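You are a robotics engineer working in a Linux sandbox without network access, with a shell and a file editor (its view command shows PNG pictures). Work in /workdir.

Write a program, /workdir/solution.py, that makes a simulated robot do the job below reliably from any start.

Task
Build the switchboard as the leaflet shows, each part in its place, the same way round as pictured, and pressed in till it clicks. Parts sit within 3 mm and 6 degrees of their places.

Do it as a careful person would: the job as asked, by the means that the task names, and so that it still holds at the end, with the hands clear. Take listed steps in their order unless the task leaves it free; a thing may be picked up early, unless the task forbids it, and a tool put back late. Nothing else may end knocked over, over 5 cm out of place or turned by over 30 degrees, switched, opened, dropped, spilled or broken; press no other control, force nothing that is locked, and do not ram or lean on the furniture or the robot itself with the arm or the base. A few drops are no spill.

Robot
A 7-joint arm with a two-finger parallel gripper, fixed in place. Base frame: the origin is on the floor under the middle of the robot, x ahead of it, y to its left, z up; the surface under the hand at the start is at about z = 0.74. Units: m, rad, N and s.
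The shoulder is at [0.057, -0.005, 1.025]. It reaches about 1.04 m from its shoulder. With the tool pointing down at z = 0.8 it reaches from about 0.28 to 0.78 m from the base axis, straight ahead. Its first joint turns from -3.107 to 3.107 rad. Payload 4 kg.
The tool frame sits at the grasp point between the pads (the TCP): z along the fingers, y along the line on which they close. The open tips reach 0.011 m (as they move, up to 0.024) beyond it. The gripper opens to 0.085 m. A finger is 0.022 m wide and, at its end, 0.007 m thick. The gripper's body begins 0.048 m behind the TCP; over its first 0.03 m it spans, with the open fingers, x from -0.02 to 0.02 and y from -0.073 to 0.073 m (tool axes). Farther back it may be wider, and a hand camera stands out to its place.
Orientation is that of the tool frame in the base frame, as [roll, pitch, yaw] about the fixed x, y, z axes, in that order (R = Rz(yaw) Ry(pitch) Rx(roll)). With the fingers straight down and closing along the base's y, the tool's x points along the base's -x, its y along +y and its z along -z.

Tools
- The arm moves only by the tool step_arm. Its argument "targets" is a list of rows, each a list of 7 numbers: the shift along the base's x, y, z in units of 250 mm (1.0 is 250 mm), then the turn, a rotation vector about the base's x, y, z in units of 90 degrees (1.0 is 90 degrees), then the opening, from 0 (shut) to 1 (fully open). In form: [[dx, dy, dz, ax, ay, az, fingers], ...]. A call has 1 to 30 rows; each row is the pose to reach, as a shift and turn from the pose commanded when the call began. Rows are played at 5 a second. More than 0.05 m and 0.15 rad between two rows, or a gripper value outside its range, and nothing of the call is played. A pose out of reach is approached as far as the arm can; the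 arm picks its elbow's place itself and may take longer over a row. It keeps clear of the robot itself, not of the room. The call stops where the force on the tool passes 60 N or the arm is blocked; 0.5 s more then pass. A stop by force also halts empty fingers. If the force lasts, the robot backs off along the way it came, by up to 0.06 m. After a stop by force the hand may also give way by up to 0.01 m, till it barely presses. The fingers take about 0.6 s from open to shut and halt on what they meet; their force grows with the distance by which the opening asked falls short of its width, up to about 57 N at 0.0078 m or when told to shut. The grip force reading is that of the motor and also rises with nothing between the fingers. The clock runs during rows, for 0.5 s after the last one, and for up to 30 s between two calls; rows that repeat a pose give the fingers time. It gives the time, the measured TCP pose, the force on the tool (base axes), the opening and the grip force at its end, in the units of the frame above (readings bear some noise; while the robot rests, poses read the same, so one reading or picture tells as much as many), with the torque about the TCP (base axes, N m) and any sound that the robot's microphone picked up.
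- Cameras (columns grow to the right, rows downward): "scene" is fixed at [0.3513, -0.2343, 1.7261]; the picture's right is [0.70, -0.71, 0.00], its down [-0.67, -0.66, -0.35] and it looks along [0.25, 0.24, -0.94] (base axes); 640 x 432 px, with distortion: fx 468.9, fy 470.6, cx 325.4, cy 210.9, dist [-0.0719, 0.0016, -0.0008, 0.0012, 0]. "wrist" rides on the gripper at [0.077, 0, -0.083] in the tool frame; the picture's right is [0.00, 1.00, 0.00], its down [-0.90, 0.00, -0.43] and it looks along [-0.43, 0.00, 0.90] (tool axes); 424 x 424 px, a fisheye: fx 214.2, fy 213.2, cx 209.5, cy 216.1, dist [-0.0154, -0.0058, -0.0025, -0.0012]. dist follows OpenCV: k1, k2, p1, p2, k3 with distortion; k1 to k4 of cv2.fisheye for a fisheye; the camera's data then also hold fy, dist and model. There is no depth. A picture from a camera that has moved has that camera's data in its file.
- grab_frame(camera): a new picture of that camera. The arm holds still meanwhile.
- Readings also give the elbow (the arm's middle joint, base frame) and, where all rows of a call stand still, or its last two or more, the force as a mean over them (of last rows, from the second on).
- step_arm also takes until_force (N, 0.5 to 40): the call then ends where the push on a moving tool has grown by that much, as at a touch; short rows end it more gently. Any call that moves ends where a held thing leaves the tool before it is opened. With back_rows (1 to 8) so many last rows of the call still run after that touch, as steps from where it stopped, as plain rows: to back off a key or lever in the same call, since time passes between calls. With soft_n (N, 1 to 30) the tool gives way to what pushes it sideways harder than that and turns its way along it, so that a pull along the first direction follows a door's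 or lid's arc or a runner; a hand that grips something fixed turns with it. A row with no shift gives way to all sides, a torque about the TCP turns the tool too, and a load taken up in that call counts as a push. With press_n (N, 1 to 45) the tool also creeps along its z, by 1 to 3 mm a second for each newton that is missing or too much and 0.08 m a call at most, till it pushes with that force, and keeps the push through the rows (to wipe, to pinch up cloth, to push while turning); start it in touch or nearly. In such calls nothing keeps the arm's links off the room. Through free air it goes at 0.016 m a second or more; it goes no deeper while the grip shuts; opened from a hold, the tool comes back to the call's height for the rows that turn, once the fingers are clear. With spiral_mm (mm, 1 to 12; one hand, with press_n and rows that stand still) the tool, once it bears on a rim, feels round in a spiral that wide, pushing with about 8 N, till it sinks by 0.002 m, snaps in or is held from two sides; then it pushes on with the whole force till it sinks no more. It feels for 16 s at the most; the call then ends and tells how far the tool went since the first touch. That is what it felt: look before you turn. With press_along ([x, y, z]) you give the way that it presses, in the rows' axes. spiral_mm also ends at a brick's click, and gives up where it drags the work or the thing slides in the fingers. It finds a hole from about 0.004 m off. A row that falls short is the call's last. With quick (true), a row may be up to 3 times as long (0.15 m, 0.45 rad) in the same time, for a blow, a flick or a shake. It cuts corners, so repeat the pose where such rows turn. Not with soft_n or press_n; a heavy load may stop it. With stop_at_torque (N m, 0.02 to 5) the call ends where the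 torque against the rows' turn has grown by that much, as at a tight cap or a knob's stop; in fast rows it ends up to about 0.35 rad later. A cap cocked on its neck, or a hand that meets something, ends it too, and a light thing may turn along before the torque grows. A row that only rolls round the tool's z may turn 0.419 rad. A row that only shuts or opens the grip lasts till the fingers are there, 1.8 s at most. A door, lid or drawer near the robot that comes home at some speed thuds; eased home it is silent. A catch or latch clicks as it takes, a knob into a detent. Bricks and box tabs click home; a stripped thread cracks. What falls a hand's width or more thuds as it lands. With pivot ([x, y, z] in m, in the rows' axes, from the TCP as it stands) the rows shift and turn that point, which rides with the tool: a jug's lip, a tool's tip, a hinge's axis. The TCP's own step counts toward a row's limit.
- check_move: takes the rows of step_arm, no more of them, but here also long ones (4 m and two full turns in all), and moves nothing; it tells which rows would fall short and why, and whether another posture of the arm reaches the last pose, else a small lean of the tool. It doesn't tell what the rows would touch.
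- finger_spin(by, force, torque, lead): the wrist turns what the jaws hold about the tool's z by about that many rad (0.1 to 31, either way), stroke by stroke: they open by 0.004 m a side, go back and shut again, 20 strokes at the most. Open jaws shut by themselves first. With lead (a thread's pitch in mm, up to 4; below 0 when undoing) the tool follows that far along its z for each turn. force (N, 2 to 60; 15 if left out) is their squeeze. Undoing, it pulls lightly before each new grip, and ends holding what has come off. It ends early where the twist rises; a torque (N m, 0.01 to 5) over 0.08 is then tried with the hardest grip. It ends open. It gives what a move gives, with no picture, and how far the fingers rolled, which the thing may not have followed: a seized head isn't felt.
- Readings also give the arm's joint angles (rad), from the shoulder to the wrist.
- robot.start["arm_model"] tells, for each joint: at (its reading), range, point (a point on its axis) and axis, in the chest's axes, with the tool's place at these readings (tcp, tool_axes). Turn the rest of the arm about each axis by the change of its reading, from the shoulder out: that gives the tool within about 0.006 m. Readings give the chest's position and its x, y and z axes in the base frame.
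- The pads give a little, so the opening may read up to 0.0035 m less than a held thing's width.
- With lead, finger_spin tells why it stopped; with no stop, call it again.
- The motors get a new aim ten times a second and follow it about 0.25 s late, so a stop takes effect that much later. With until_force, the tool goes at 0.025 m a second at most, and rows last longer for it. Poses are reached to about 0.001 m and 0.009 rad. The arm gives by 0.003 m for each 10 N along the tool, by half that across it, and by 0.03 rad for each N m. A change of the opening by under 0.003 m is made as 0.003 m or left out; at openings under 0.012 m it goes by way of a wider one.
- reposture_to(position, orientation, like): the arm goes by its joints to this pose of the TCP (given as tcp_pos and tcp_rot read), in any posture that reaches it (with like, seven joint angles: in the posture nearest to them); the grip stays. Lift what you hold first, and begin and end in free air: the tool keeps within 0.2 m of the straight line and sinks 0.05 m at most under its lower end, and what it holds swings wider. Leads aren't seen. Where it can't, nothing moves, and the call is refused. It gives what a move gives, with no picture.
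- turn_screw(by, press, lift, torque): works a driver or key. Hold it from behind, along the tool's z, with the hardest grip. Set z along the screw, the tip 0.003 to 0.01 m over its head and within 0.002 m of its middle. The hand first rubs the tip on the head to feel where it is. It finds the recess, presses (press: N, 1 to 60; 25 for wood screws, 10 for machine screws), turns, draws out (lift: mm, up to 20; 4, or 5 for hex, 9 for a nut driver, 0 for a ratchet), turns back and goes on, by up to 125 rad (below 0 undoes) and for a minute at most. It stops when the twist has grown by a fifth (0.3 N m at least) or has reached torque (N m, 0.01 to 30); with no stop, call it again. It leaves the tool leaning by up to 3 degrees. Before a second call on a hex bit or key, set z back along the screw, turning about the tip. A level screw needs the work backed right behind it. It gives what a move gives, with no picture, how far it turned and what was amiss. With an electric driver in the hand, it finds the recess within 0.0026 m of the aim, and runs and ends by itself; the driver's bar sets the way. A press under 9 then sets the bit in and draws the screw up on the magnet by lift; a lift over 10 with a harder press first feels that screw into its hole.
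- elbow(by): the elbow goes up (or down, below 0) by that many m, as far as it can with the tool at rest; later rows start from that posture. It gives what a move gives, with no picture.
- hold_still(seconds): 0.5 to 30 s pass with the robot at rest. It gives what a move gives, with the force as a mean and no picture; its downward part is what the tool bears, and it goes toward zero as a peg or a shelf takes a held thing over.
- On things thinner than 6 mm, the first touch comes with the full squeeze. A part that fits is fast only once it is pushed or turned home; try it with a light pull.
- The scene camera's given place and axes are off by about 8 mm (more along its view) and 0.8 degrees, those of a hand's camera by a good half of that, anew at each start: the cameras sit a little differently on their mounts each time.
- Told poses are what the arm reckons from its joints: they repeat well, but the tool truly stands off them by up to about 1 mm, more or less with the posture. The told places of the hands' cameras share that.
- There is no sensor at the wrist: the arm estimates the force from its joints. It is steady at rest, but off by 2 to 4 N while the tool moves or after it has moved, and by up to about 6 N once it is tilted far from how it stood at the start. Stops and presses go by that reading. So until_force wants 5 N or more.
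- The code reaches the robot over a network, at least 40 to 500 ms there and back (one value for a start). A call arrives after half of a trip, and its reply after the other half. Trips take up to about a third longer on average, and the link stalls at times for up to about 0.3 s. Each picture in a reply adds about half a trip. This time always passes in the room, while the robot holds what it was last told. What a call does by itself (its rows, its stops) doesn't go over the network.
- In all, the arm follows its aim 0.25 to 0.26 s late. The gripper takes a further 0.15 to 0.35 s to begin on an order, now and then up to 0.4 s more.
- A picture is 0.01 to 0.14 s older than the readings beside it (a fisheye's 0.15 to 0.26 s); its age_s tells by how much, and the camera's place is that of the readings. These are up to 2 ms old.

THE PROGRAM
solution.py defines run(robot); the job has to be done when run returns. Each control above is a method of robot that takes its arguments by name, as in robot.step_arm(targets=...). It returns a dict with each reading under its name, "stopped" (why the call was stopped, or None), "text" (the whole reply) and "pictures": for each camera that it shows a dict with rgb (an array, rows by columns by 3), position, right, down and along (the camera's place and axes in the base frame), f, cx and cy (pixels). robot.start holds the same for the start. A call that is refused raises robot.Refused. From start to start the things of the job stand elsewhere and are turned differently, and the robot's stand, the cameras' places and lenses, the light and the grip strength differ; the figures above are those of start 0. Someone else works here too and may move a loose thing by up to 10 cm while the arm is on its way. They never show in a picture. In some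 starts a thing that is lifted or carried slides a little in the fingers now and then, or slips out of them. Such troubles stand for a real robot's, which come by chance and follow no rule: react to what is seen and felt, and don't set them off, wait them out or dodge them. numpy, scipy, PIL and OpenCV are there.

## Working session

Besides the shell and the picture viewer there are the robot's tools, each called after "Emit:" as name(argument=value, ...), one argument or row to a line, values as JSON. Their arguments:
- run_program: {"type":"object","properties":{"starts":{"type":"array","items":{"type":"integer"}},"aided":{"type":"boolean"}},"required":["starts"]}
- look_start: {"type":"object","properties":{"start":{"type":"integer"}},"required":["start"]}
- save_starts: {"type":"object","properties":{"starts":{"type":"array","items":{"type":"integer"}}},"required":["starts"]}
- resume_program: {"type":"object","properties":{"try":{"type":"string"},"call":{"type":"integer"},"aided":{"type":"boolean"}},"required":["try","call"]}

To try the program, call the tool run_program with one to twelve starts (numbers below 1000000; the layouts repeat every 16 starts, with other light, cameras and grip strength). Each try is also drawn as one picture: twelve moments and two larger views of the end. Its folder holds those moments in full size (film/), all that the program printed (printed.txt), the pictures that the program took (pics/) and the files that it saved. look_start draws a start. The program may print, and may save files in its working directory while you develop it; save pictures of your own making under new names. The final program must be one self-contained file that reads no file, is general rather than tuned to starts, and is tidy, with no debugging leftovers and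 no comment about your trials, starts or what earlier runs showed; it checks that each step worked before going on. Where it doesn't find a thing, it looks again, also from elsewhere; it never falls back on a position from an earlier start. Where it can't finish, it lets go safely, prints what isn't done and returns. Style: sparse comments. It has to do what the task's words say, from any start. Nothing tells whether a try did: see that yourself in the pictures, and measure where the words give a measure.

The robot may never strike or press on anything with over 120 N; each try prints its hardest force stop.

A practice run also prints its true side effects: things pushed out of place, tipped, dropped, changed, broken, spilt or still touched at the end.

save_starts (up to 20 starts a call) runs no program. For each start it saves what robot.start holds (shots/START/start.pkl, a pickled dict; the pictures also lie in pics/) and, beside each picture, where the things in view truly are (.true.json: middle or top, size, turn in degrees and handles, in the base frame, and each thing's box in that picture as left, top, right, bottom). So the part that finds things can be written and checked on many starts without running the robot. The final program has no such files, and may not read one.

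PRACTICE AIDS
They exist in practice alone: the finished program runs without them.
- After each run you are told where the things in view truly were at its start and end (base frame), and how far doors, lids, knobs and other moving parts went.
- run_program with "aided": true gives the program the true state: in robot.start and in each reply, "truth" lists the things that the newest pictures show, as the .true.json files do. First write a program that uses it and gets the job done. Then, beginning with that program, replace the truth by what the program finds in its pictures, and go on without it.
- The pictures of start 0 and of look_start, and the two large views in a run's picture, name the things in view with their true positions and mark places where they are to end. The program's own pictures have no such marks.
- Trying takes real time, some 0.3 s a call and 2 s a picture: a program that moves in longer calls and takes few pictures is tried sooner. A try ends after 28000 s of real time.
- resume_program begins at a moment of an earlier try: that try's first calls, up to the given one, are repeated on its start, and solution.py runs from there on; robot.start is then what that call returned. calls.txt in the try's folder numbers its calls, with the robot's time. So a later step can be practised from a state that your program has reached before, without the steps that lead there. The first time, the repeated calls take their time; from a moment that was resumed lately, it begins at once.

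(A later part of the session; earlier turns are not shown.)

View /workdir/runs/044_start2013/film.png

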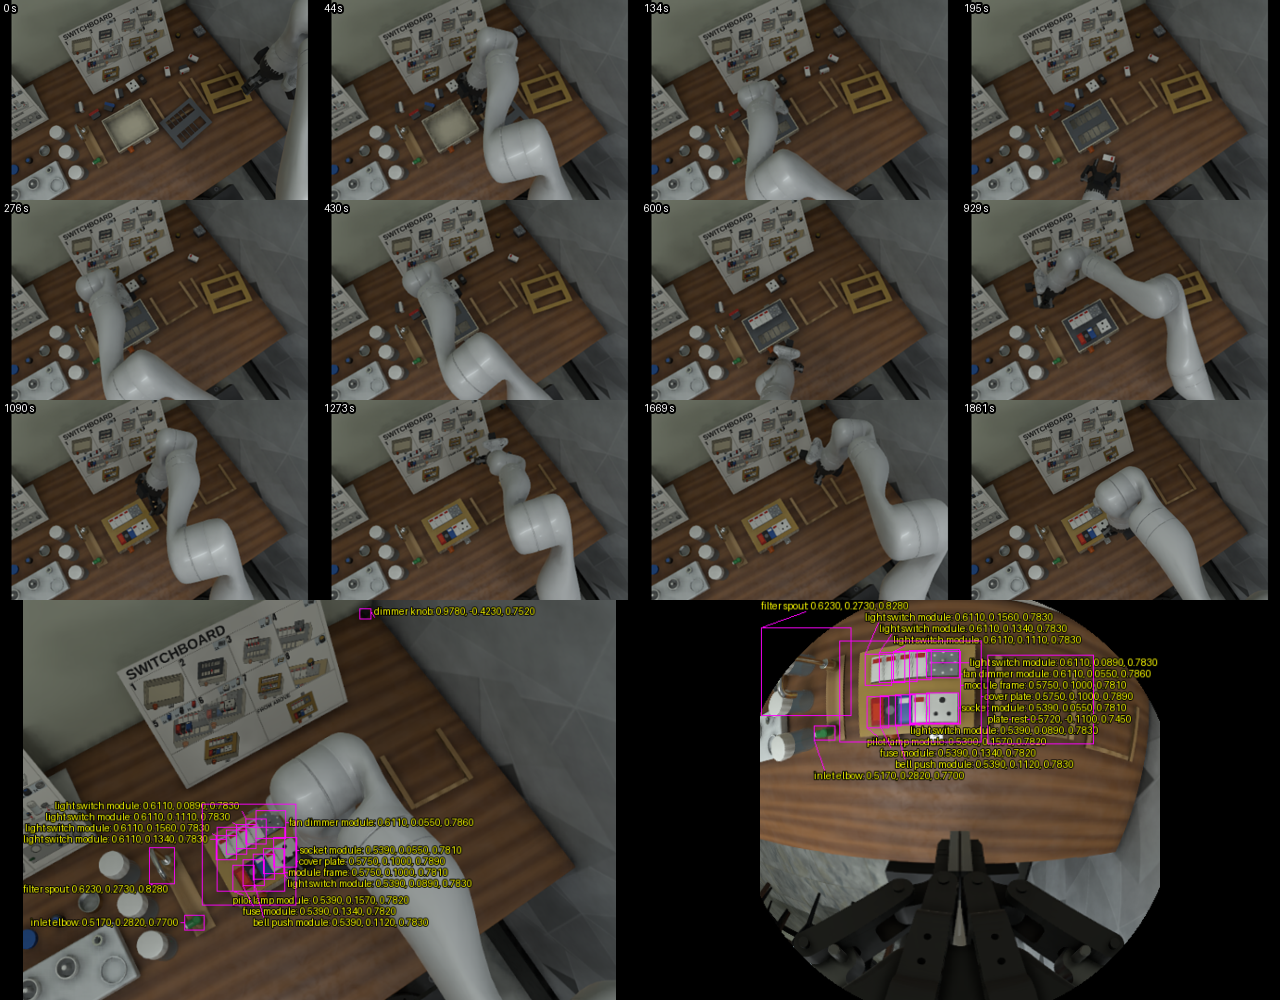

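```bash
cd /workdir && wc -l src/* && cat src/i_job.py
```

```text
  106 src/a_geometry.py
  208 src/b_arm.py
  215 src/c_models.py
  287 src/d_vision.py
  124 src/e_room.py
  202 src/f_search.py
  173 src/g_routes.py
  177 src/h_grips.py
  422 src/i_job.py
 1914 total


# ---------------------------------------------------------------- the job

# The leaflet's steps in their order, with each part's place in the frame of the box.
STEPS = [('frame', (0, 0, 37)),
         *[('switch', (column, ROW, 25)) for column in COLUMNS],
         ('dimmer', (WIDE_COLUMN, ROW, 25)),
         ('bell push', (COLUMNS[2], -ROW, 25)), ('fuse', (COLUMNS[1], -ROW, 25)), ('lamp', (COLUMNS[0], -ROW, 25)),
         ('socket', (WIDE_COLUMN, -ROW, 25)), ('switch', (COLUMNS[3], -ROW, 25)),
         ('cover', (0, 0, 45)),
         ('knob', (WIDE_COLUMN, ROW, 57))]
# Heights over its place: where a part is looked at, where it first meets the board, and where it is well entered.
DESCENTS = {'frame': (30, 8, 4), 'cover': (35, 15, 10.5), 'knob': (30, 10, 5.5)}
MODULE_DESCENT = 47, 20, 9.5
HOME = pose((450, 30, 1020), tool_axes(180))


class Lost(Trouble):
    """A part is not where it was last seen."""


def lies_in(thing, seat):
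    """Whether a part has entered its place the right way round."""
    seat = nearest_pose(thing.kind, seat, thing.frame)
    shift = thing.frame[:3, 3] - seat[:3, 3]
    return np.hypot(*shift[:2]) < 4 and shift[2] < DESCENTS.get(thing.kind, MODULE_DESCENT)[2] and gap(thing.frame, seat)[1] < 12


class Job:
    def __init__(self, robot):
        self.robot, self.arm = robot, Arm(robot)
        self.pilot = Pilot(self.arm)
        self.planner = Planner(self.pilot)
        self.mount = Mount(robot.start['pictures']['wrist'], self.arm.tcp)
        self.room = None
        self.board, self.loose, self.missed = [], [], []
        self.held = self.in_hand = None
        self.surveys = self.done = self.presses = self.dead_ends = 0

    def others(self, thing=None):
        return [other for other in self.board + self.loose if other is not thing]

    def neighbours(self, thing, radius=150):
        distances = {other: np.linalg.norm(other.middle - thing.middle) for other in self.others(thing)}
        return [other for other in sorted(distances, key=distances.get) if distances[other] < radius]

    def misses(self, thing, radius):
        """How often a part was sought in vain around there."""
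        return sum(np.linalg.norm(thing.middle - place) < radius for place in self.missed)

    def obstacles(self, target=None):
        return Obstacles(self.room, self.others(target), target if target is not self.held else None)

    def seat(self):
        return self.board[0].frame @ pose(STEPS[self.done][1])

    def look(self):
        reply = self.robot.grab_frame(camera='wrist')
        self.arm.listen(reply)
        return View(reply['pictures']['wrist'], self.arm.width, self.mount)

    def tour(self, stations, height=TALLEST + 12):
        """Pictures from those of the camera's places, yaws and tilts that the arm gets to."""
        views, obstacles = [], self.obstacles()
        for place, yaw, tilt in stations:
            axes = tool_axes(yaw, tilt)
            goal = pose(place - axes @ self.mount.told[:3, 3], axes)
            lowest = apply(goal, np.vstack(hand_points(round(FULL_OPENING))))[:, 2].min()
            with suppress(Trouble):
                self.pilot.travel(shifted(goal, Z * max(TABLE + height - lowest, 0)), obstacles)
                if self.arm.opening < FULL_OPENING:
                    self.arm.fingers(FULL_OPENING)
                views.append(self.look())
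        return views

    def view_table(self):
        """Two rows of pictures along the table, each time from other places."""
        change = (0, 1, -1)[self.surveys % 3]
        self.surveys += 1
        ys = np.linspace(self.room.right + 150, 400 + 30 * change, 5)
        places = [(min(730, np.sqrt(800 ** 2 - y * y)) - 30 * abs(change), y) for y in ys]
        places += [(480 + 40 * change, y) for y in np.linspace(ys[-1], ys[0], 4)]
        return self.tour([(np.array([x, y, TABLE + 310 - 20 * abs(change)]), 180 + heading((700, y)) + 30 * change, -10)
                          for x, y in places])

    def view_box(self):
        rim = spot(self.pilot.box, [0, 0, 45])
        return self.tour([(rim - 220 * tool_axes(yaw, tilt) @ turn(Y, -37) @ Z, yaw, tilt)
                          for yaw, tilt in ((90, 20), (130, -25), (180, -20), (230, 10), (280, -20), (310, 20))])

    def view_spot(self, place):
        outwards, tilt = heading(place), -np.interp(np.hypot(*place[:2]), (500, 900), (10, 40))
        return self.tour([(np.r_[place[:2], TABLE] + turn(Z, outwards) @ [x, y, 240], 180 + outwards, tilt)
                          for x, y in ((-80, -80), (-20, 0), (-80, 80))], 100)

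    def prepare(self):
        """Maps the room, and finds the box, the camera's true place and the parts."""
        self.arm.reposture(HOME, self.arm.kinematics.solve(HOME[None], 0.0)[0][0])
        views = [self.look()]
        self.room = Room(views)
        for _ in range(3):
            views = views[:1] + self.view_table()
            self.room = Room(views)
            boxes = discover(['box'], views, [], self.room, np.zeros_like(self.room.heights), self.room.open)
            if boxes:
                break
        else:
            raise Trouble('the box was not found')
        box = Thing('box', pose((*boxes[0].frame[:2, 3], TABLE), turn(Z, heading(boxes[0].frame[:, 0]))))
        self.pilot.box = box.frame
        close = self.view_box()
        views += close
        self.mount.calibrate(box, close + views[:1])
        for view in views:
            view.mount(self.mount)
        face_gland(box, views)
        self.pilot.box, self.board, self.room = box.frame, [box], Room(views)
        self.take_stock(views)

    def take_stock(self, views):
        """Finds the parts that are not yet built in, and measures what else is on the table."""
        def lacking(kind):
            return sum(thing.kind == kind for thing in self.loose) < wanted.count(kind)

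        def doubt(thing):
            return 0.1 * (thing.match < 0.6) * self.misses(thing, 25) - thing.match

        room, wanted = self.room, [kind for kind, _ in STEPS[self.done:]]
        hints = self.loose + [Thing(wanted[0], shifted(self.seat(), Z * height)) for height in (1, 7)]
        self.loose = []
        for kind in filter(lacking, PLATES):
            self.loose += discover([kind], views, self.others(), room, surface(self.board) + 8, room.open, hints)[:1]
        floor = surface(self.others())
        area = (room.low | (floor > 0)) & (GROUND[..., 1] < 520)
        for _ in range(2):
            kinds = list(filter(lacking, SMALL))
            for thing in sorted(discover(kinds, views, self.others(), room, floor, area, hints), key=doubt) if kinds else ():
                if lacking(thing.kind):
                    come_to_rest(thing)
                    self.loose.append(thing)
        room.measure(views, self.others())

    def search(self):
        """Looks everywhere anew, and closely where a part went missing."""
        views = [view for place in self.missed[:1] + self.missed[1:][-1:] for view in self.view_spot(place)]
        views += self.view_table() + self.view_box()
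        if len(views) > 5:
            self.take_stock(views)

    def locate(self, thing):
        """Takes a close look at a loose part and corrects its pose; tells whether it was seen."""
        view, seen = self.look(), Thing(thing.kind, thing.frame, thing.lead)
        view.explain(self.others(thing))
        if not refit(seen, view, self.neighbours(thing)) or max(seen.match, thing.match) < 0.52:
            return False
        thing.frame, thing.lead, thing.match = seen.frame, seen.lead, max(seen.match, thing.match)
        return True

    def reach(self, thing, grip):
        """Brings the fingers to a part; False if a closer look calls for another plan."""
        arm = self.arm
        if abs(arm.opening - grip.opening) > 1:
            arm.fingers(grip.opening)
        planned = thing.frame @ grip.tool
        try:
            self.pilot.travel(backed_off(planned), self.obstacles(thing), then=[planned])
        except NoWay:
            self.planner.failed.append(planned)
            self.dead_ends += 1
            if self.dead_ends % 4:
                return False
            raise
        # A part that was missed here and then found here again is only hard to see from this side.
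        if not self.locate(thing) and not (thing.match > 0.65 and self.misses(thing, 6)):
            self.missed.append(thing.middle)
            raise Lost(f'the {thing.kind} is no longer there')
        grasp = thing.frame @ grip.tool
        distance, angle = gap(grasp, planned)
        if distance > 12 or angle > 15:
            return False
        if distance > 2 and np.isinf(self.planner.costs([grip], thing.frame, self.obstacles(thing))[0]):
            return False
        arm.play([backed_off(grasp, share) for share in (0.9, 0.6)])
        if grip.width and arm.feel(grasp) and gap(grasp, arm.tcp)[0] > 3:
            self.planner.failed.append(grasp)
            self.withdraw()
            raise Lost(f'something is in the way to the {thing.kind}')
        return True

    def withdraw(self):
        self.arm.play([backed_off(self.arm.aim, share) for share in (0.3, 0.6, 1)])

    def pick(self, thing, grip):
        """Grips a part and lifts it; False if a closer look calls for another plan."""
        arm = self.arm
        if not self.reach(thing, grip):
            return False
        frame, grasp = thing.frame, thing.frame @ grip.tool
        try:
            self.locate(thing)
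            distance, angle = gap(thing.frame @ grip.tool, grasp)
            if distance > 7 or angle > 12:
                return False
            thing.frame = frame
            arm.fingers(0)
            if not (0.6 * grip.width if grip.skew else grip.width - 4.5) < arm.width < grip.width + 3:
                arm.fingers(grip.opening)
                self.planner.failed.append(grasp)
                raise Lost(f'the grip on the {thing.kind} failed')
            self.in_hand = inverse(arm.tcp) @ thing.frame
            self.in_hand[1, 3] = inverse(grip.tool)[1, 3]
            self.held, arm.holding = thing, True
            return True
        finally:
            self.withdraw()

    def carry(self, goal, then):
        load = apply(self.in_hand, self.held.model.points[::3])
        self.pilot.travel(goal, self.obstacles(self.held), load, [then])

    def lay(self, rest, opening, leeway=12):
        """Puts the held part down at a resting pose, unless it touches too early by more than the leeway."""
        arm, goal = self.arm, rest @ inverse(self.in_hand)
        self.carry(backed_off(goal), goal)
        arm.play([backed_off(goal, 0.6)])
        if arm.feel(shifted(goal, -Z)) and arm.tcp[2, 3] > goal[2, 3] + leeway:
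            self.room.avoid(spot(rest, self.held.model.middle))
            self.withdraw()
            raise Trouble('the part touched something too early')
        thing = self.let_go(opening)
        if abs(thing.frame[2, 2] - rest[2, 2]) > 0.5:
            thing.lead = 0.0
        thing.frame = rest
        self.withdraw()

    def let_go(self, opening):
        thing, self.held = self.held, None
        self.arm.fingers(opening)
        return thing

    def drag(self, thing, grip, goal):
        """Slides a part over the table under the shut fingers."""
        arm, shift = self.arm, goal[:3, 3] - thing.frame[:3, 3]
        if not self.reach(thing, grip):
            return
        try:
            arm.feel(shifted(thing.frame @ grip.tool, -2 * Z), 5)
            arm.push(8, line(arm.aim, shifted(arm.aim, shift), 6))
            self.planner.failed.append(thing.frame @ grip.tool)
            self.planner.tight_spots.append(thing.middle)
            thing.frame = shifted(thing.frame, shift)
        finally:
            self.withdraw()

    def aim(self, seat):
        """From a picture of the held part: its pose in its place, and the tool's pose that puts it there."""
        arm, thing, view = self.arm, self.held, self.look()
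        thing.frame = arm.tcp @ self.in_hand
        view.explain(self.others(thing))
        if not refit_held(thing, view, arm.tcp):
            raise Trouble(f'the {thing.kind} does not sit well in the fingers')
        self.in_hand = inverse(arm.tcp) @ thing.frame
        seat = nearest_pose(thing.kind, seat, thing.frame)
        return seat, seat @ inverse(self.in_hand)

    def insert(self, seat, grip):
        """Lowers the held part into its place and lets it go."""
        arm, kind = self.arm, self.held.kind
        hover, entry, entered = DESCENTS.get(kind, MODULE_DESCENT)
        goal = seat @ inverse(self.in_hand)
        for attempt in range(5):
            self.carry(shifted(goal, Z * hover), goal)
            seen, goal = self.aim(seat)
            distance, angle = gap(shifted(goal, Z * hover), arm.tcp)
            if abs(goal[:3, 1] @ seat[:3, 0]) > 0.5 and kind != 'knob' or goal[2, 2] > -0.9:
                break
            if distance > 10 or angle > 8:
                continue
            arm.play([shifted(goal, Z * height) for height in (hover - 5, (hover + entry) / 2, entry + 5, entry + 5)])
            if arm.feel(goal) and arm.tcp[2, 3] > goal[2, 3] + entered / 2:
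                arm.push(18 + 3 * attempt, **{'spiral_mm': 4} if attempt > 1 and kind != 'cover' else {'soft_n': 1})
            height = arm.tcp[2, 3] - goal[2, 3]
            arm.ease()
            if height <= entered or arm.clicks:
                self.let_go(min(grip.opening, grip.width + 6.5)).frame = seen
                arm.play([shifted(arm.aim, Z * height) for height in (12, 30)])
                return
            arm.play([shifted(arm.aim, Z * height) for height in (5, 25)])
            if kind == 'dimmer' and attempt > 0:
                # Its cap is square but its body is not.
                self.in_hand, self.held.lead = self.in_hand @ pose(axes=turn(Z, 90)), 0.04
                break
        raise Trouble(f'the {kind} does not go in')

    def press(self, thing):
        """Presses on the middle of a part, ever harder; tells whether it has clicked and gone down."""
        arm = self.arm
        top = 33.6 if thing.kind in ('switch', 'bell push') else thing.model.high[2]
        yaw = heading(thing.frame[:, 0]) if thing.kind != 'knob' else yaw_and_lean(arm.aim)[0]
        yaw += 180 * (abs(wrap(yaw_and_lean(arm.aim)[0] - yaw)) > 90)
        goal = pose(spot(thing.frame, [0, 0, top + tip(0)]), tool_axes(yaw))
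        arm.fingers(0)
        self.pilot.travel(shifted(goal, Z * 30), self.obstacles(), then=[goal])
        try:
            arm.play([shifted(goal, Z * 16)])
            arm.feel(shifted(goal, -Z))
            for force in 17, 21, 25, 29, 33, 37, 41, 45, None:
                if force:
                    arm.push(force, [arm.aim] * 8, soft_n=1)
                else:
                    arm.send([shifted(arm.aim, -Z * depth) for depth in (2, 4, 6, 6)])
                if arm.clicks and arm.tcp[2, 3] < goal[2, 3] + 2.5:
                    return True
            return False
        finally:
            arm.ease()
            arm.play([shifted(goal, Z * height) for height in (10, 40)])

    def fasten(self):
        """Presses the board home again if a catch was heard to let go."""
        plate = [thing for thing in self.board if thing.kind in PLATES][-1]
        for thing in plate, *self.board[:0:-1], plate:
            if self.arm.catches < self.done:
                print(f'a catch let go: pressing the {thing.kind} again')
                self.arm.clicks = 0
                with suppress(Trouble):
                    self.press(thing)
        if self.arm.catches < self.done:
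            print('a catch may still be open')
        self.arm.catches = self.done

    def choose(self, kind, seat):
        """The part to move next and the plan for it; this may be a part that is in the way."""
        parts = sorted((thing for thing in self.loose if thing.kind == kind),
                       key=lambda thing: (thing.match < 0.55, thing.top < TABLE + 46, np.hypot(*thing.middle[:2])))
        if not parts:
            raise Lost(f'no {kind} was found')
        plans = ((thing, self.planner.plan(thing, seat, self.obstacles(thing))) for thing in parts)
        thing, plan = next((pair for pair in plans if pair[1]), (parts[0], None))
        if not plan or not plan[0].width:
            for other in self.neighbours(thing, 70 if plan else 150):
                aside = other in self.loose and other.kind in SMALL and self.planner.fetch(other, self.obstacles(other))
                if aside and (aside[0].width or not plan):
                    return other, *aside
        if not plan:
            self.missed.append(thing.middle)
            raise Lost(f'the {kind} is out of reach')
        return thing, *plan

    def advance(self, kind, seat):
        """Makes one move towards having a part of this kind in its place; tells whether it is there."""
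        thing = next((thing for thing in self.loose if thing.kind == kind and lies_in(thing, seat)), None)
        if self.presses > 2 or not (thing or self.arm.clicks):
            self.presses = self.arm.clicks = 0
            thing, grip, goal, final = self.choose(kind, seat)
            if not grip.width:
                self.drag(thing, grip, goal)
                return False
            if not self.pick(thing, grip):
                return False
            if not final:
                self.lay(goal, grip.opening)
                return False
            self.insert(goal, grip)
        placed = Thing(kind, nearest_pose(kind, seat, thing.frame) if thing else seat)
        self.presses += 1
        if not self.press(placed):
            raise Lost(f'the {kind} did not click')
        self.loose = [other for other in self.loose if other is not thing and not overlaps(other, placed)]
        self.board.append(placed)
        return True

    def put_down(self):
        """Frees the hand of what it holds, on a clear spot of the table."""
        if self.held is not None and self.arm.holding:
            axes = (self.arm.tcp @ self.in_hand)[:3, :3]
            for rest in self.planner.resting_poses(self.held.kind, [axes], self.obstacles(self.held)):
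                try:
                    return self.lay(rest, min(self.arm.width + 12, FULL_OPENING), 30)
                except Trouble as trouble:
                    print('could not put it down there:', trouble)
                    if not self.arm.holding:
                        break
        with suppress(Trouble):
            if self.arm.holding:
                self.arm.feel(shifted(self.arm.aim, Z * (TABLE + 30 - self.arm.aim[2, 3])))
        if self.held is not None:
            self.missed.append(self.arm.tcp[:3, 3])
            self.let_go(self.arm.width + 7)

    def build(self):
        for kind, _ in STEPS:
            self.presses = self.arm.clicks = 0
            self.missed.clear()
            for _ in range(30):
                try:
                    if self.advance(kind, self.seat()):
                        break
                except (Trouble, ValueError) as trouble:
                    print('trying again:', trouble)
                    self.put_down()
                    self.search()
            else:
                raise Trouble(f'the {kind} could not be built in')
            print(f'{kind}: clicked in')
            self.done += 1
            self.fasten()


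def run(robot):
    job = Job(robot)
    try:
        job.prepare()
        job.build()
    except Trouble as trouble:
        print('stopped:', trouble)
    if job.done < len(STEPS):
        print('not done:', ', '.join(kind for kind, _ in STEPS[job.done:]))
    if job.board:
        with suppress(Trouble):
            job.pilot.travel(HOME, job.obstacles())
```

```bash
cd /workdir && sed -n 545,640p runs/044_start2013/calls.txt | cut -c1-120 | paste - - - ; ls runs/044_start2013/pics | wc -l; ls runs/044_start2013/pics | grep png | sed -n '95,200p' | paste - - - - - -
```

```text
545 1176.0 s step_arm	546 1176.4 s grab_frame	547 1179.4 s step_arm
548 1179.7 s grab_frame	549 1182.8 s step_arm	550 1183.2 s grab_frame
551 1186.6 s step_arm	552 1189.9 s reposture_to	553 1192.5 s step_arm
554 1192.8 s grab_frame	555 1196.4 s step_arm	556 1196.8 s grab_frame
557 1200.4 s step_arm	558 1200.7 s grab_frame	559 1204.2 s step_arm
560 1204.5 s grab_frame	561 1208.2 s step_arm	562 1208.6 s grab_frame
563 1212.2 s step_arm	564 1212.5 s grab_frame	565 1214.8 s elbow
566 1218.0 s step_arm	567 1218.3 s grab_frame	568 1228.4 s step_arm
569 1262.0 s step_arm	570 1265.6 s step_arm	571 1267.6 s step_arm
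572 1267.9 s grab_frame	573 1270.3 s step_arm	574 1270.7 s grab_frame
575 1273.2 s step_arm	576 1273.5 s grab_frame	577 1276.5 s step_arm
578 1276.9 s grab_frame	579 1279.7 s step_arm	580 1280.1 s grab_frame
581 1282.9 s step_arm	582 1283.2 s grab_frame	583 1285.7 s step_arm
584 1286.1 s grab_frame	585 1289.0 s step_arm	586 1289.3 s grab_frame
587 1292.5 s step_arm	588 1292.8 s grab_frame	589 1295.9 s step_arm
590 1296.2 s grab_frame	591 1298.9 s step_arm	592 1299.2 s grab_frame
593 1302.3 s step_arm	594 1302.6 s grab_frame	595 1306.8 s step_arm
596 1307.2 s grab_frame	597 1310.8 s step_arm	598 1311.1 s grab_frame
599 1314.5 s step_arm	600 1314.9 s grab_frame	601 1318.6 s step_arm
602 1318.9 s grab_frame	603 1322.6 s step_arm	604 1322.9 s grab_frame
605 1326.4 s step_arm	606 1326.7 s grab_frame	607 1335.9 s step_arm
608 1369.9 s step_arm	609 1374.2 s step_arm	610 1376.2 s step_arm
611 1376.5 s grab_frame	612 1379.1 s step_arm	613 1379.4 s grab_frame
614 1381.8 s step_arm	615 1382.1 s grab_frame	616 1385.5 s step_arm
617 1385.8 s grab_frame	618 1388.6 s step_arm	619 1388.9 s grab_frame
620 1391.8 s step_arm	621 1392.1 s grab_frame	622 1394.9 s step_arm
623 1395.2 s grab_frame	624 1398.0 s step_arm	625 1398.3 s grab_frame
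626 1401.0 s step_arm	627 1401.3 s grab_frame	628 1404.4 s step_arm
629 1404.7 s grab_frame	630 1407.8 s step_arm	631 1408.1 s grab_frame
632 1411.3 s step_arm	633 1411.6 s grab_frame	634 1416.4 s step_arm
635 1416.7 s grab_frame	636 1418.7 s elbow	637 1422.1 s step_arm
638 1422.4 s grab_frame	639 1425.9 s step_arm	640 1426.3 s grab_frame
408
588_wrist.png	590_wrist.png	592_wrist.png	594_wrist.png	596_wrist.png	598_wrist.png
600_wrist.png	602_wrist.png	606_wrist.png	608_wrist.png	610_wrist.png	612_wrist.png
614_wrist.png	617_wrist.png	620_wrist.png	625_wrist.png	627_wrist.png	630_wrist.png
632_wrist.png	634_wrist.png	636_wrist.png	638_wrist.png	640_wrist.png	642_wrist.png
644_wrist.png	646_wrist.png	648_wrist.png	650_wrist.png	652_wrist.png	654_wrist.png
656_wrist.png	658_wrist.png	660_wrist.png	666_wrist.png	668_wrist.png	670_wrist.png
672_wrist.png	674_wrist.png	676_wrist.png	678_wrist.png	680_wrist.png	682_wrist.png
684_wrist.png	686_wrist.png	688_wrist.png	690_wrist.png	693_wrist.png	695_wrist.png
697_wrist.png	699_wrist.png	701_wrist.png	705_wrist.png	710_wrist.png	715_wrist.png
718_wrist.png	720_wrist.png	724_wrist.png	726_wrist.png	728_wrist.png	730_wrist.png
732_wrist.png	734_wrist.png	736_wrist.png	738_wrist.png	740_wrist.png	742_wrist.png
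744_wrist.png	748_wrist.png	750_wrist.png	752_wrist.png	754_wrist.png	756_wrist.png
758_wrist.png	761_wrist.png	767_wrist.png	769_wrist.png	771_wrist.png	773_wrist.png
775_wrist.png	777_wrist.png	779_wrist.png	781_wrist.png	783_wrist.png	785_wrist.png
787_wrist.png	789_wrist.png	791_wrist.png	793_wrist.png	796_wrist.png	798_wrist.png
800_wrist.png	802_wrist.png	808_wrist.png	810_wrist.png	812_wrist.png	814_wrist.png
816_wrist.png	818_wrist.png	820_wrist.png	822_wrist.png	824_wrist.png	826_wrist.png
828_wrist.png	830_wrist.png	832_wrist.png	834_wrist.png		
```

```bash
cd /workdir && cat src/h_grips.py src/g_routes.py
```

```text
# ---------------------------------------------------------------- choosing grips

class Grip:
    """A pose of the tool in a part's frame: the pads close across a point and reach a depth beyond it."""

    def __init__(self, point, across, approach, depth, width, spare, cost, fits=False, skew=False):
        self.tool = pose(np.add(point, (depth - tip(width)) * approach), np.c_[np.cross(across, approach), across, approach])
        self.width, self.opening = width, width + spare
        self.cost, self.fits, self.skew = cost, fits, skew


@cache
def grips(kind):
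    """Grips on opposite faces of a part; those with which it can be put in its place fit."""
    if kind in PLATES:
        width, depth, columns = (33.0, 3.0, [1]) if kind == 'frame' else (25.8, 0.5, [1, -1])
        return [Grip((WIDE_COLUMN * column, 0, 4), side * Y, -Z, depth, width, 13, 0, True) for column in columns for side in (1, -1)]
    if kind == 'knob':
        pinches = [((0, 0, 8), turn(Z, angle) @ Y, -Z, 24.0, 0) for angle in range(0, 180, 30)]
        pinches += [((0, 0, 11), Y, -Z, 24.0, 1), ((0, 0, 4), Y, -Z, 24.0, 1), ((0, 0, 7.5), Z, X, 15.0, 2)]
        depths = 4, 1.5
    else:
        pinches = [((0, 0, 26), Y, -Z, 44.3, 0), ((0, 0, 26), X, -Z, 44.3 if kind in WIDE else 21.7, 1)]
        pinches += [((0, 0, 17), Z, X, 34.0, 2)] * (kind != 'dimmer')
        # Only the cap's lower edge is far enough from the table to tip a module that lies on its face.
        pinches += [((0, 0, 21), Y, turn(Y, 45) @ Z, 44.3, 2)]
        depths = 8, 5, 2.5, 0
    return [Grip(point, side * across, turn(across, angle) @ approach, depth, width, spare,
                 cost + 0.25 * max(5 - depth, 0) + (spare < 10) * 2, cost == 0 and angle == 0 and depth in (4, 5))
            for point, across, approach, width, cost in pinches for side in (1, -1)
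            for angle in range(0, 360, 10) for depth in depths for spare in (14, 7)]


def skew_grips(thing):
    """Grips from any side, which only serve to carry a part as it lies."""
    model, result = thing.model, []
    for yaw, tilt, roll in product(range(0, 360, 10), range(-55, 56, 10), (0, -12, 12)):
        side, across, approach = (thing.frame[:3, :3].T @ tool_axes(yaw, tilt) @ turn(X, roll)).T
        skew = np.degrees(np.arccos(min(np.abs(across).max(), 1))) * (thing.kind != 'knob') + abs(roll)
        reach = model.vertices @ across
        point = model.middle + ((reach.max() + reach.min()) / 2 - model.middle @ across) * across
        for depth, shift in product((4, 0, -4), (0, -6, 6)):
            cost = 3 + (skew / 12) ** 2 + (4 - depth) ** 2 / 12 + abs(shift) / 4
            result.append(Grip(point + shift * side, across, approach, depth, 2 * round(np.ptp(reach) / 2), 9, cost, skew=True))
    return result


def touches(thing):
    """Poses of the shut fingers with their lowest point on top of a part."""
    top = spot(inverse(thing.frame), np.r_[thing.middle[:2], thing.top])
    shifts = (0, -14, 14) if thing.kind != 'knob' and abs(thing.frame[2, 1]) < 0.1 and thing.frame[2, 2] < 0.5 else (0,)
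    result = []
    for yaw, tilt, roll in product(range(0, 360, 15), range(-70, 51, 10), range(-40, 41, 10)):
        axes = tool_axes(yaw, tilt) @ turn(X, roll)
        side, across, approach = (thing.frame[:3, :3].T @ axes).T
        lift = np.sign(axes[2].round(2))
        point = top + 11 * lift[0] * side + 7 * lift[1] * across
        result += [Grip(point + shift * Y, across, approach, 0, 0, 0, abs(shift) / 4) for shift in shifts]
    return result


def backed_off(grasp, share=1.0):
    """A pose on the way by which the hand comes to a grasp and leaves it."""
    up = Z - grasp[..., :3, 1] * grasp[..., 2:3, 1]
    result = grasp.copy()
    result[..., :3, 3] += share * (45 * up - 25 * grasp[..., :3, 2])
    return result


class Planner:
    """Chains grips and resting poses on a free spot of the table till a part can be put in its place."""

    def __init__(self, pilot):
        self.pilot = pilot
        self.failed, self.tight_spots = [], []

    def costs(self, options, frame, obstacles, choice=True):
        """The cost of each grip on a part at this pose; infinite where the hand doesn't get there."""
        grasps = frame @ np.array([grip.tool for grip in options])
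        lean = np.degrees(np.arccos(np.clip(-grasps[:, 2, 2], -1, 1)))
        costs = np.array([grip.cost for grip in options]) + (lean / 30) ** 2 + np.maximum(-grasps[:, 2, 0], 0)
        sizes = np.array([(grip.width, grip.opening) for grip in options])
        usable = np.where(sizes[:, 0], (lean < 57) & (np.abs(grasps[:, 2, 1]) < 0.5), lean < 75)
        usable &= (self.pilot.stretch(grasps) < 750) & choice
        for share, column in (0, 1), (0, 0), (0.15, 1), (0.35, 1), (0.65, 1), (1, 1):
            for size in set(sizes[usable, column]):
                group = np.nonzero(usable & (sizes[:, column] == size))[0]
                usable[group] = obstacles.room_for_hand(backed_off(grasps[group], share), size)
        if usable.any():
            ends = np.vstack([grasps[usable], backed_off(grasps[usable])])
            costs[usable] += self.pilot.effort(ends, obstacles).reshape(2, -1).max(0)
        for grasp in self.failed:
            costs += 6 * ((np.linalg.norm(grasps[:, :3, 3] - grasp[:3, 3], axis=1) < 15)
                          & (np.einsum('nab,ab->n', grasps[:, :3, :3], grasp[:3, :3]) > 2.9))
        return np.where(usable, costs, np.inf)

    def free_spot(self, obstacles):
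        """A clear spot of the table before the box."""
        reach = np.hypot(GROUND[..., 0], GROUND[..., 1])
        merit = (np.minimum(obstacles.elbow_room(3), 65) + 0.5 * np.minimum(obstacles.elbow_room(60), 150)
                 - 0.08 * np.linalg.norm(GROUND - spot(self.pilot.box, [0, -150, 0]), axis=2)
                 - np.maximum(400 - reach, 0) - np.maximum(reach - 620, 0))
        return GROUND[np.unravel_index(merit.argmax(), merit.shape)].astype(float)

    def resting_poses(self, kind, ways, obstacles):
        place = self.free_spot(obstacles)
        return [resting(kind, turn(Z, yaw) @ axes, place) for axes in ways for yaw in range(0, 360, 45)]

    def plan(self, thing, seat, obstacles):
        """The next grip, the pose to bring the part to, and whether that is its place; or None."""
        kind, options = thing.kind, grips(thing.kind)
        here = self.costs(options, thing.frame, obstacles)
        count = SYMMETRY.get(kind, 1)
        seats = [seat @ pose(axes=turn(Z, 360 * i / count)) for i in range(count)]
        bare = Obstacles(obstacles.room, [])
        fitting = np.array([grip.fits for grip in options])
        last = np.array([self.costs(options, frame, bare, fitting) for frame in seats])
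        # The camera sees most of the board from its sides, and keeps clear of things on the left from the right.
        last += [[1 - (frame @ grip.tool)[1, 0] ** 2 + 0.3 * (frame @ grip.tool)[1, 0] if grip.fits else 0 for grip in options]
                 for frame in seats]
        if np.isfinite(here + last).any():
            goal, best = np.unravel_index((here + last).argmin(), last.shape)
            return options[best], seats[goal], True
        if kind in PLATES:
            return None
        if np.isinf(here).all():
            return self.fetch(thing, obstacles)
        ways = [*attitudes(kind), thing.frame[:3, :3]]
        return (self.regrip(kind, ways[:3], here, last.min(0), obstacles, 10) or self.fetch(thing, obstacles)
                or self.regrip(kind, ways, here, last.min(0), obstacles, 0))

    def regrip(self, kind, ways, here, onward, obstacles, spare):
        """The first move of the cheapest chain through these attitudes, from each grip's cost now and at the end."""
        options, rests = grips(kind), self.resting_poses(kind, ways, obstacles)
        roomy = np.array([grip.opening - grip.width > spare or np.isfinite(cost) for grip, cost in zip(options, here)])
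        there = np.array([self.costs(options, frame, obstacles, roomy) for frame in rests])
        for _ in range(5):
            through = there + (there + onward).min(1)[:, None] + 10
            onward = np.minimum(onward, through.min(0))
        goal, best = np.unravel_index((here + through).argmin(), through.shape)
        return (options[best], rests[goal], False) if np.isfinite(here[best] + through[goal, best]) else None

    def fetch(self, thing, obstacles):
        """A plan that brings a part to a free spot as it lies."""
        if np.linalg.norm((self.free_spot(obstacles) - thing.middle)[:2]) < 20:
            return None
        options = grips(thing.kind) + skew_grips(thing)
        here = self.costs(options, thing.frame, obstacles)
        rests = self.resting_poses(thing.kind, [thing.frame[:3, :3]], obstacles)
        total = here + [self.costs(options, frame, obstacles, here < here.min() + 2) for frame in rests]
        goal, best = np.unravel_index(total.argmin(), total.shape)
        plan = (options[best], rests[goal], False) if np.isfinite(total.min()) else None
        return plan if plan and here[best] < 12 else self.drag(thing, obstacles) or plan

    def drag(self, thing, obstacles):
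        """A plan that slides a part into the open under a fingertip, if possible to where it can be gripped."""
        def hemmed_in(plan):
            return self.costs(grips(thing.kind), 0.85 * plan[1] + 0.15 * thing.frame, obstacles).min() > 8

        options = touches(thing)
        here = self.costs(options, thing.frame, obstacles)
        shifts = np.array([turn(Z, angle) @ X * length for angle in range(0, 360, 15) for length in (40, 70, 100)])
        ends = thing.middle + shifts
        merits = (np.minimum(obstacles.elbow_room(60), 110) + np.minimum(obstacles.elbow_room(3), 50))[map_cells(ends)]
        merits -= 0.6 * np.maximum(np.hypot(ends[:, 0], ends[:, 1]) - 720, 0)
        merits -= sum(40 * (np.linalg.norm(ends - place, axis=1) < 25) for place in self.tight_spots)
        core, plans = apply(thing.frame, 0.85 * thing.model.points + 0.15 * thing.model.middle), []
        for shift in shifts[np.argsort(-merits)[:36]] if np.isfinite(here.min()) else ():
            if len(plans) < 10 and not obstacles.heights[map_cells(np.linspace(core, core + shift, 10))].any():
                total = here
                for share in 0.3, 0.6, 1:
                    total = total + self.costs(options, shifted(thing.frame, share * shift), obstacles, np.isfinite(total))
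                if np.isfinite(total.min()):
                    plans.append((options[total.argmin()], shifted(thing.frame, shift), False))
        return min(plans, key=hemmed_in, default=None)


# ---------------------------------------------------------------- getting about

def clearance(heights, poses, points):
    """How far the points stay over the heights at each pose of the tool."""
    world = apply(np.float32(poses), np.float32(points))
    return (world[..., 2] - heights[map_cells(world)]).min(1)


class Obstacles:
    def __init__(self, room, things, target=None):
        self.room = room
        self.heights = np.maximum(room.heights, surface(things))
        if target is not None:
            under = np.zeros_like(self.heights)
            fill_map(under, apply(target.frame, target.model.vertices), target.top - TABLE + 10)
            self.heights[self.heights < under] = 0
        self.close = cv2.dilate(self.heights, disc(1)) + TABLE
        self.wide = cv2.dilate(self.heights, disc(4)) + TABLE

    def elbow_room(self, height):
        """For each spot: how far it is to anything of this height, or to the table's edge."""
        return cv2.distanceTransform(np.uint8((self.heights < height) & self.room.open), cv2.DIST_L2, 3) * CELL

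    def room_for_hand(self, poses, opening):
        pads, rest = hand_points(round(opening))
        return (clearance(self.close, poses, pads) > 1.5) & (clearance(self.wide, poses, rest) > 4)

    def room_to_pass(self, poses, opening, load):
        """Whether the way is free, with wider margins away from its ends. A tight start has to ease quickly."""
        points = np.vstack([*hand_points(round(opening)), load])
        middle = np.linalg.norm(poses[:, None, :3, 3] - poses[[0, -1], :3, 3], axis=2).min(1) > 30
        for heights, margins in (self.close, 1), (self.wide, np.where(middle, 8, -np.inf)):
            gaps = clearance(heights, poses, points)
            if (gaps < np.minimum(margins, gaps[0] + 6 * np.arange(len(poses)))).any():
                return False
        return True

    def room_for_arm(self, kinematics, joints):
        """How much more than their margins the links keep off the room, the robot's base and the side wall."""
        points = kinematics.forward(joints)[1]
        links = np.concatenate([np.linspace(points[:, a], points[:, b], 7, axis=1) for a, b in ((1, 3), (3, 5))], 1)
        return np.c_[links[..., 2] - self.room.around[map_cells(links)] - 55, np.hypot(*points[:, 5, :2].T) - 270,
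                     points[:, [3, 5], 1] - self.room.right - [115, 70]].min(1)


def blend(start, goal, place, share, spin):
    (yaw, lean), last_lean = yaw_and_lean(start), yaw_and_lean(goal)[1]
    return pose(place, turn(Z, yaw + spin * share) @ turn(lean + (last_lean - lean) * share) @ DOWN)


class Pilot:
    """Finds ways for the hand through free air and takes them."""

    def __init__(self, arm):
        self.arm, self.kinematics = arm, arm.kinematics
        self.box = None

    def stretch(self, poses):
        """How far the wrist is from the shoulder."""
        return np.linalg.norm(poses[..., :3, 3] - WRIST_LENGTH * poses[..., :3, 2] - self.kinematics.points[1], axis=-1)

    def way_up(self, end, level, free):
        """A place at this level that is in reach and has a free way to the pose; or None."""
        rise = level - end[2, 3]
        for inwards, sideways in product((0, 0.25, 0.5, 1), (0, 0.4, -0.4)):
            top = shifted(end, turn(Z, heading(end[:2, 3])) @ [-inwards, sideways, 1] * rise)
            if rise < 1 or self.stretch(top) < max(728, self.stretch(end)) and free(np.array([end, *line(end, top, 18)])):
                return top[:3, 3]
        return None

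    def ways(self, start, goal, loaded, free):
        """Lists of corners with their shares of the turn, the cheapest first. A load keeps off the box."""
        first, last = start[:3, 3], goal[:3, 3]
        lowest = max(first[2], last[2])
        levels = {max(lowest, min(lowest + rise, 1060)) for rise in (0, 25, 50, 75, 100, 140, 200)}
        tops = {level: [self.way_up(end, level, free) for end in (start, goal)] for level in levels}
        detours = [[], [(460, (first[1] + last[1]) / 2)]]
        if loaded:
            near, far = (spot(self.box, [135, y, 0])[:2] for y in (-120, 120))
            detours += [[near], [far], [near, far], [far, near]]
        short = wrap(yaw_and_lean(goal)[0] - yaw_and_lean(start)[0])
        ways = []
        for (level, ends), detour in product(tops.items(), detours):
            if any(end is None for end in ends):
                continue
            places = np.array([first, ends[0], *[(*corner, level) for corner in detour], ends[1], last])
            lengths = np.linalg.norm(np.diff(places, axis=0), axis=1)
            cost = lengths.sum() + level
            if loaded:
                local = apply(inverse(self.box), np.linspace(places[:-1], places[1:], 20).reshape(-1, 3))
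                cost += 5 * lengths @ (np.abs(local[:, :2]) < [110, 95]).all(1).reshape(20, -1).mean(0)
            along = np.r_[0, np.cumsum(lengths[1:-1] + 1)]
            for spin in short, short - np.copysign(360, short):
                ways.append((cost + abs(spin), spin, places, np.r_[0, along / along[-1], 1]))
                for stop in range(1, len(places) - 1):
                    ways.append((cost + 1.5 * abs(spin) + 60, spin, np.insert(places, stop, places[stop], 0),
                                 np.float64(np.arange(len(places) + 1) > stop)))
        return [way[1:] for way in sorted(ways, key=lambda way: way[0])]

    def route(self, start, joints, goal, obstacles, load, then=()):
        """Rows that lead to the goal, or None. Without joint angles only the hand's way is checked."""
        def free(poses):
            return obstacles.room_to_pass(poses, self.arm.width if len(load) else self.arm.opening, load)

        def suits_arm(rows):
            postures = self.kinematics.follow(joints, rows + list(then))
            if postures is None:
                return False
            slack = obstacles.room_for_arm(self.kinematics, np.vstack([joints, postures]))
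            return slack[1:].min() > np.clip(slack[0] - 8, -40, 0) and slack[len(rows):].min() > 0

        hopeless = {}
        for spin, places, shares in self.ways(start, goal, len(load) > 0, free):
            if hopeless.get(spin, 0) > 12:
                continue
            stops = [blend(start, goal, place, share, spin) for place, share in zip(places, shares)]
            legs = [(a, b, spin * change) for a, b, change in zip(stops, stops[1:], np.diff(shares)) if not np.allclose(a, b)]
            legs = legs or [(start, goal, 0)]
            if free(np.array([start, *chain(*[line(a, b, 18, change) for a, b, change in legs])])):
                rows = list(chain(*[[*line(a, b, 40, change), b] for a, b, change in legs]))
                if joints is None or suits_arm(rows):
                    return rows
                hopeless[spin] = hopeless.get(spin, 0) + 1
        return None

    def rise_to(self, place, obstacles, load):
        """Brings the hand upright to a place in free air, in whatever posture."""
        arm = self.arm
        for joints, yaw in product((arm.joints, None), (yaw_and_lean(arm.aim)[0], 180)):
            if rows := self.route(arm.aim, joints, pose(place, tool_axes(yaw)), obstacles, load):
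                arm.play(rows)
                break
        if np.linalg.norm(arm.tcp[:3, 3] - place) > 60:
            raise NoWay('no way out of here')

    def route_from_hub(self, goal, obstacles, load, then):
        """Takes a posture in free air from which there is a route to the goal, and returns that route."""
        arm, place = self.arm, (470, np.clip(goal[1, 3] / 2, obstacles.room.right + 330, 200), 1010)
        hub = pose(place, tool_axes(np.clip((yaw_and_lean(goal)[0] - heading(goal[:2, 3])) % 360, 50, 310) + heading(place)))
        for swivel in 0.0, 0.5, -0.5, 1.0:
            (joints,), (usable,) = self.kinematics.solve(hub[None], swivel)
            if usable and self.route(hub, joints, goal, obstacles, load, then):
                self.rise_to(place, obstacles, load)
                arm.reposture(hub, joints)
                if rows := self.route(arm.aim, arm.joints, goal, obstacles, load, then):
                    return rows
        raise NoWay('no way there')

    def travel(self, goal, obstacles, load=np.zeros((0, 3)), then=()):
        """Goes to the goal in a posture from which the arm can go on through the further poses."""
        arm = self.arm
        if abs(arm.joints[2]) > 0.8:
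            arm.lift_elbow()
        tidy = len(load) or abs(arm.joints[2]) < 1.0 or gap(arm.aim, goal)[0] < 100
        rows = self.route(arm.aim, arm.joints, goal, obstacles, load, then) if tidy else None
        arm.play(rows or self.route_from_hub(goal, obstacles, load, then))
        if gap(goal, arm.tcp)[0] > 1.6 or gap(goal, arm.tcp)[1] > 1:
            arm.move(goal)

    def effort(self, poses, obstacles):
        """How awkward each pose is for the arm; infinite where it is out of reach."""
        efforts = np.full(len(poses), np.inf)
        for swivel in 0.0, 0.5, -0.5:
            todo = np.nonzero(np.isinf(efforts))[0]
            if len(todo):
                joints, usable = self.kinematics.solve(poses[todo], swivel)
                usable &= (obstacles.room_for_arm(self.kinematics, joints) > 0) & (np.abs(joints[:, [4, 6]]) < 2.85).all(1)
                strain = (4 * abs(swivel) + 6 * np.maximum(0.7 - joints[:, 3], 0) + 6 * np.maximum(0.5 - joints[:, 5], 0)
                          + 3 * np.maximum(np.abs(joints[:, [4, 6]]) - 2.2, 0).sum(1))
                efforts[todo[usable]] = strain[usable]
        return efforts
```

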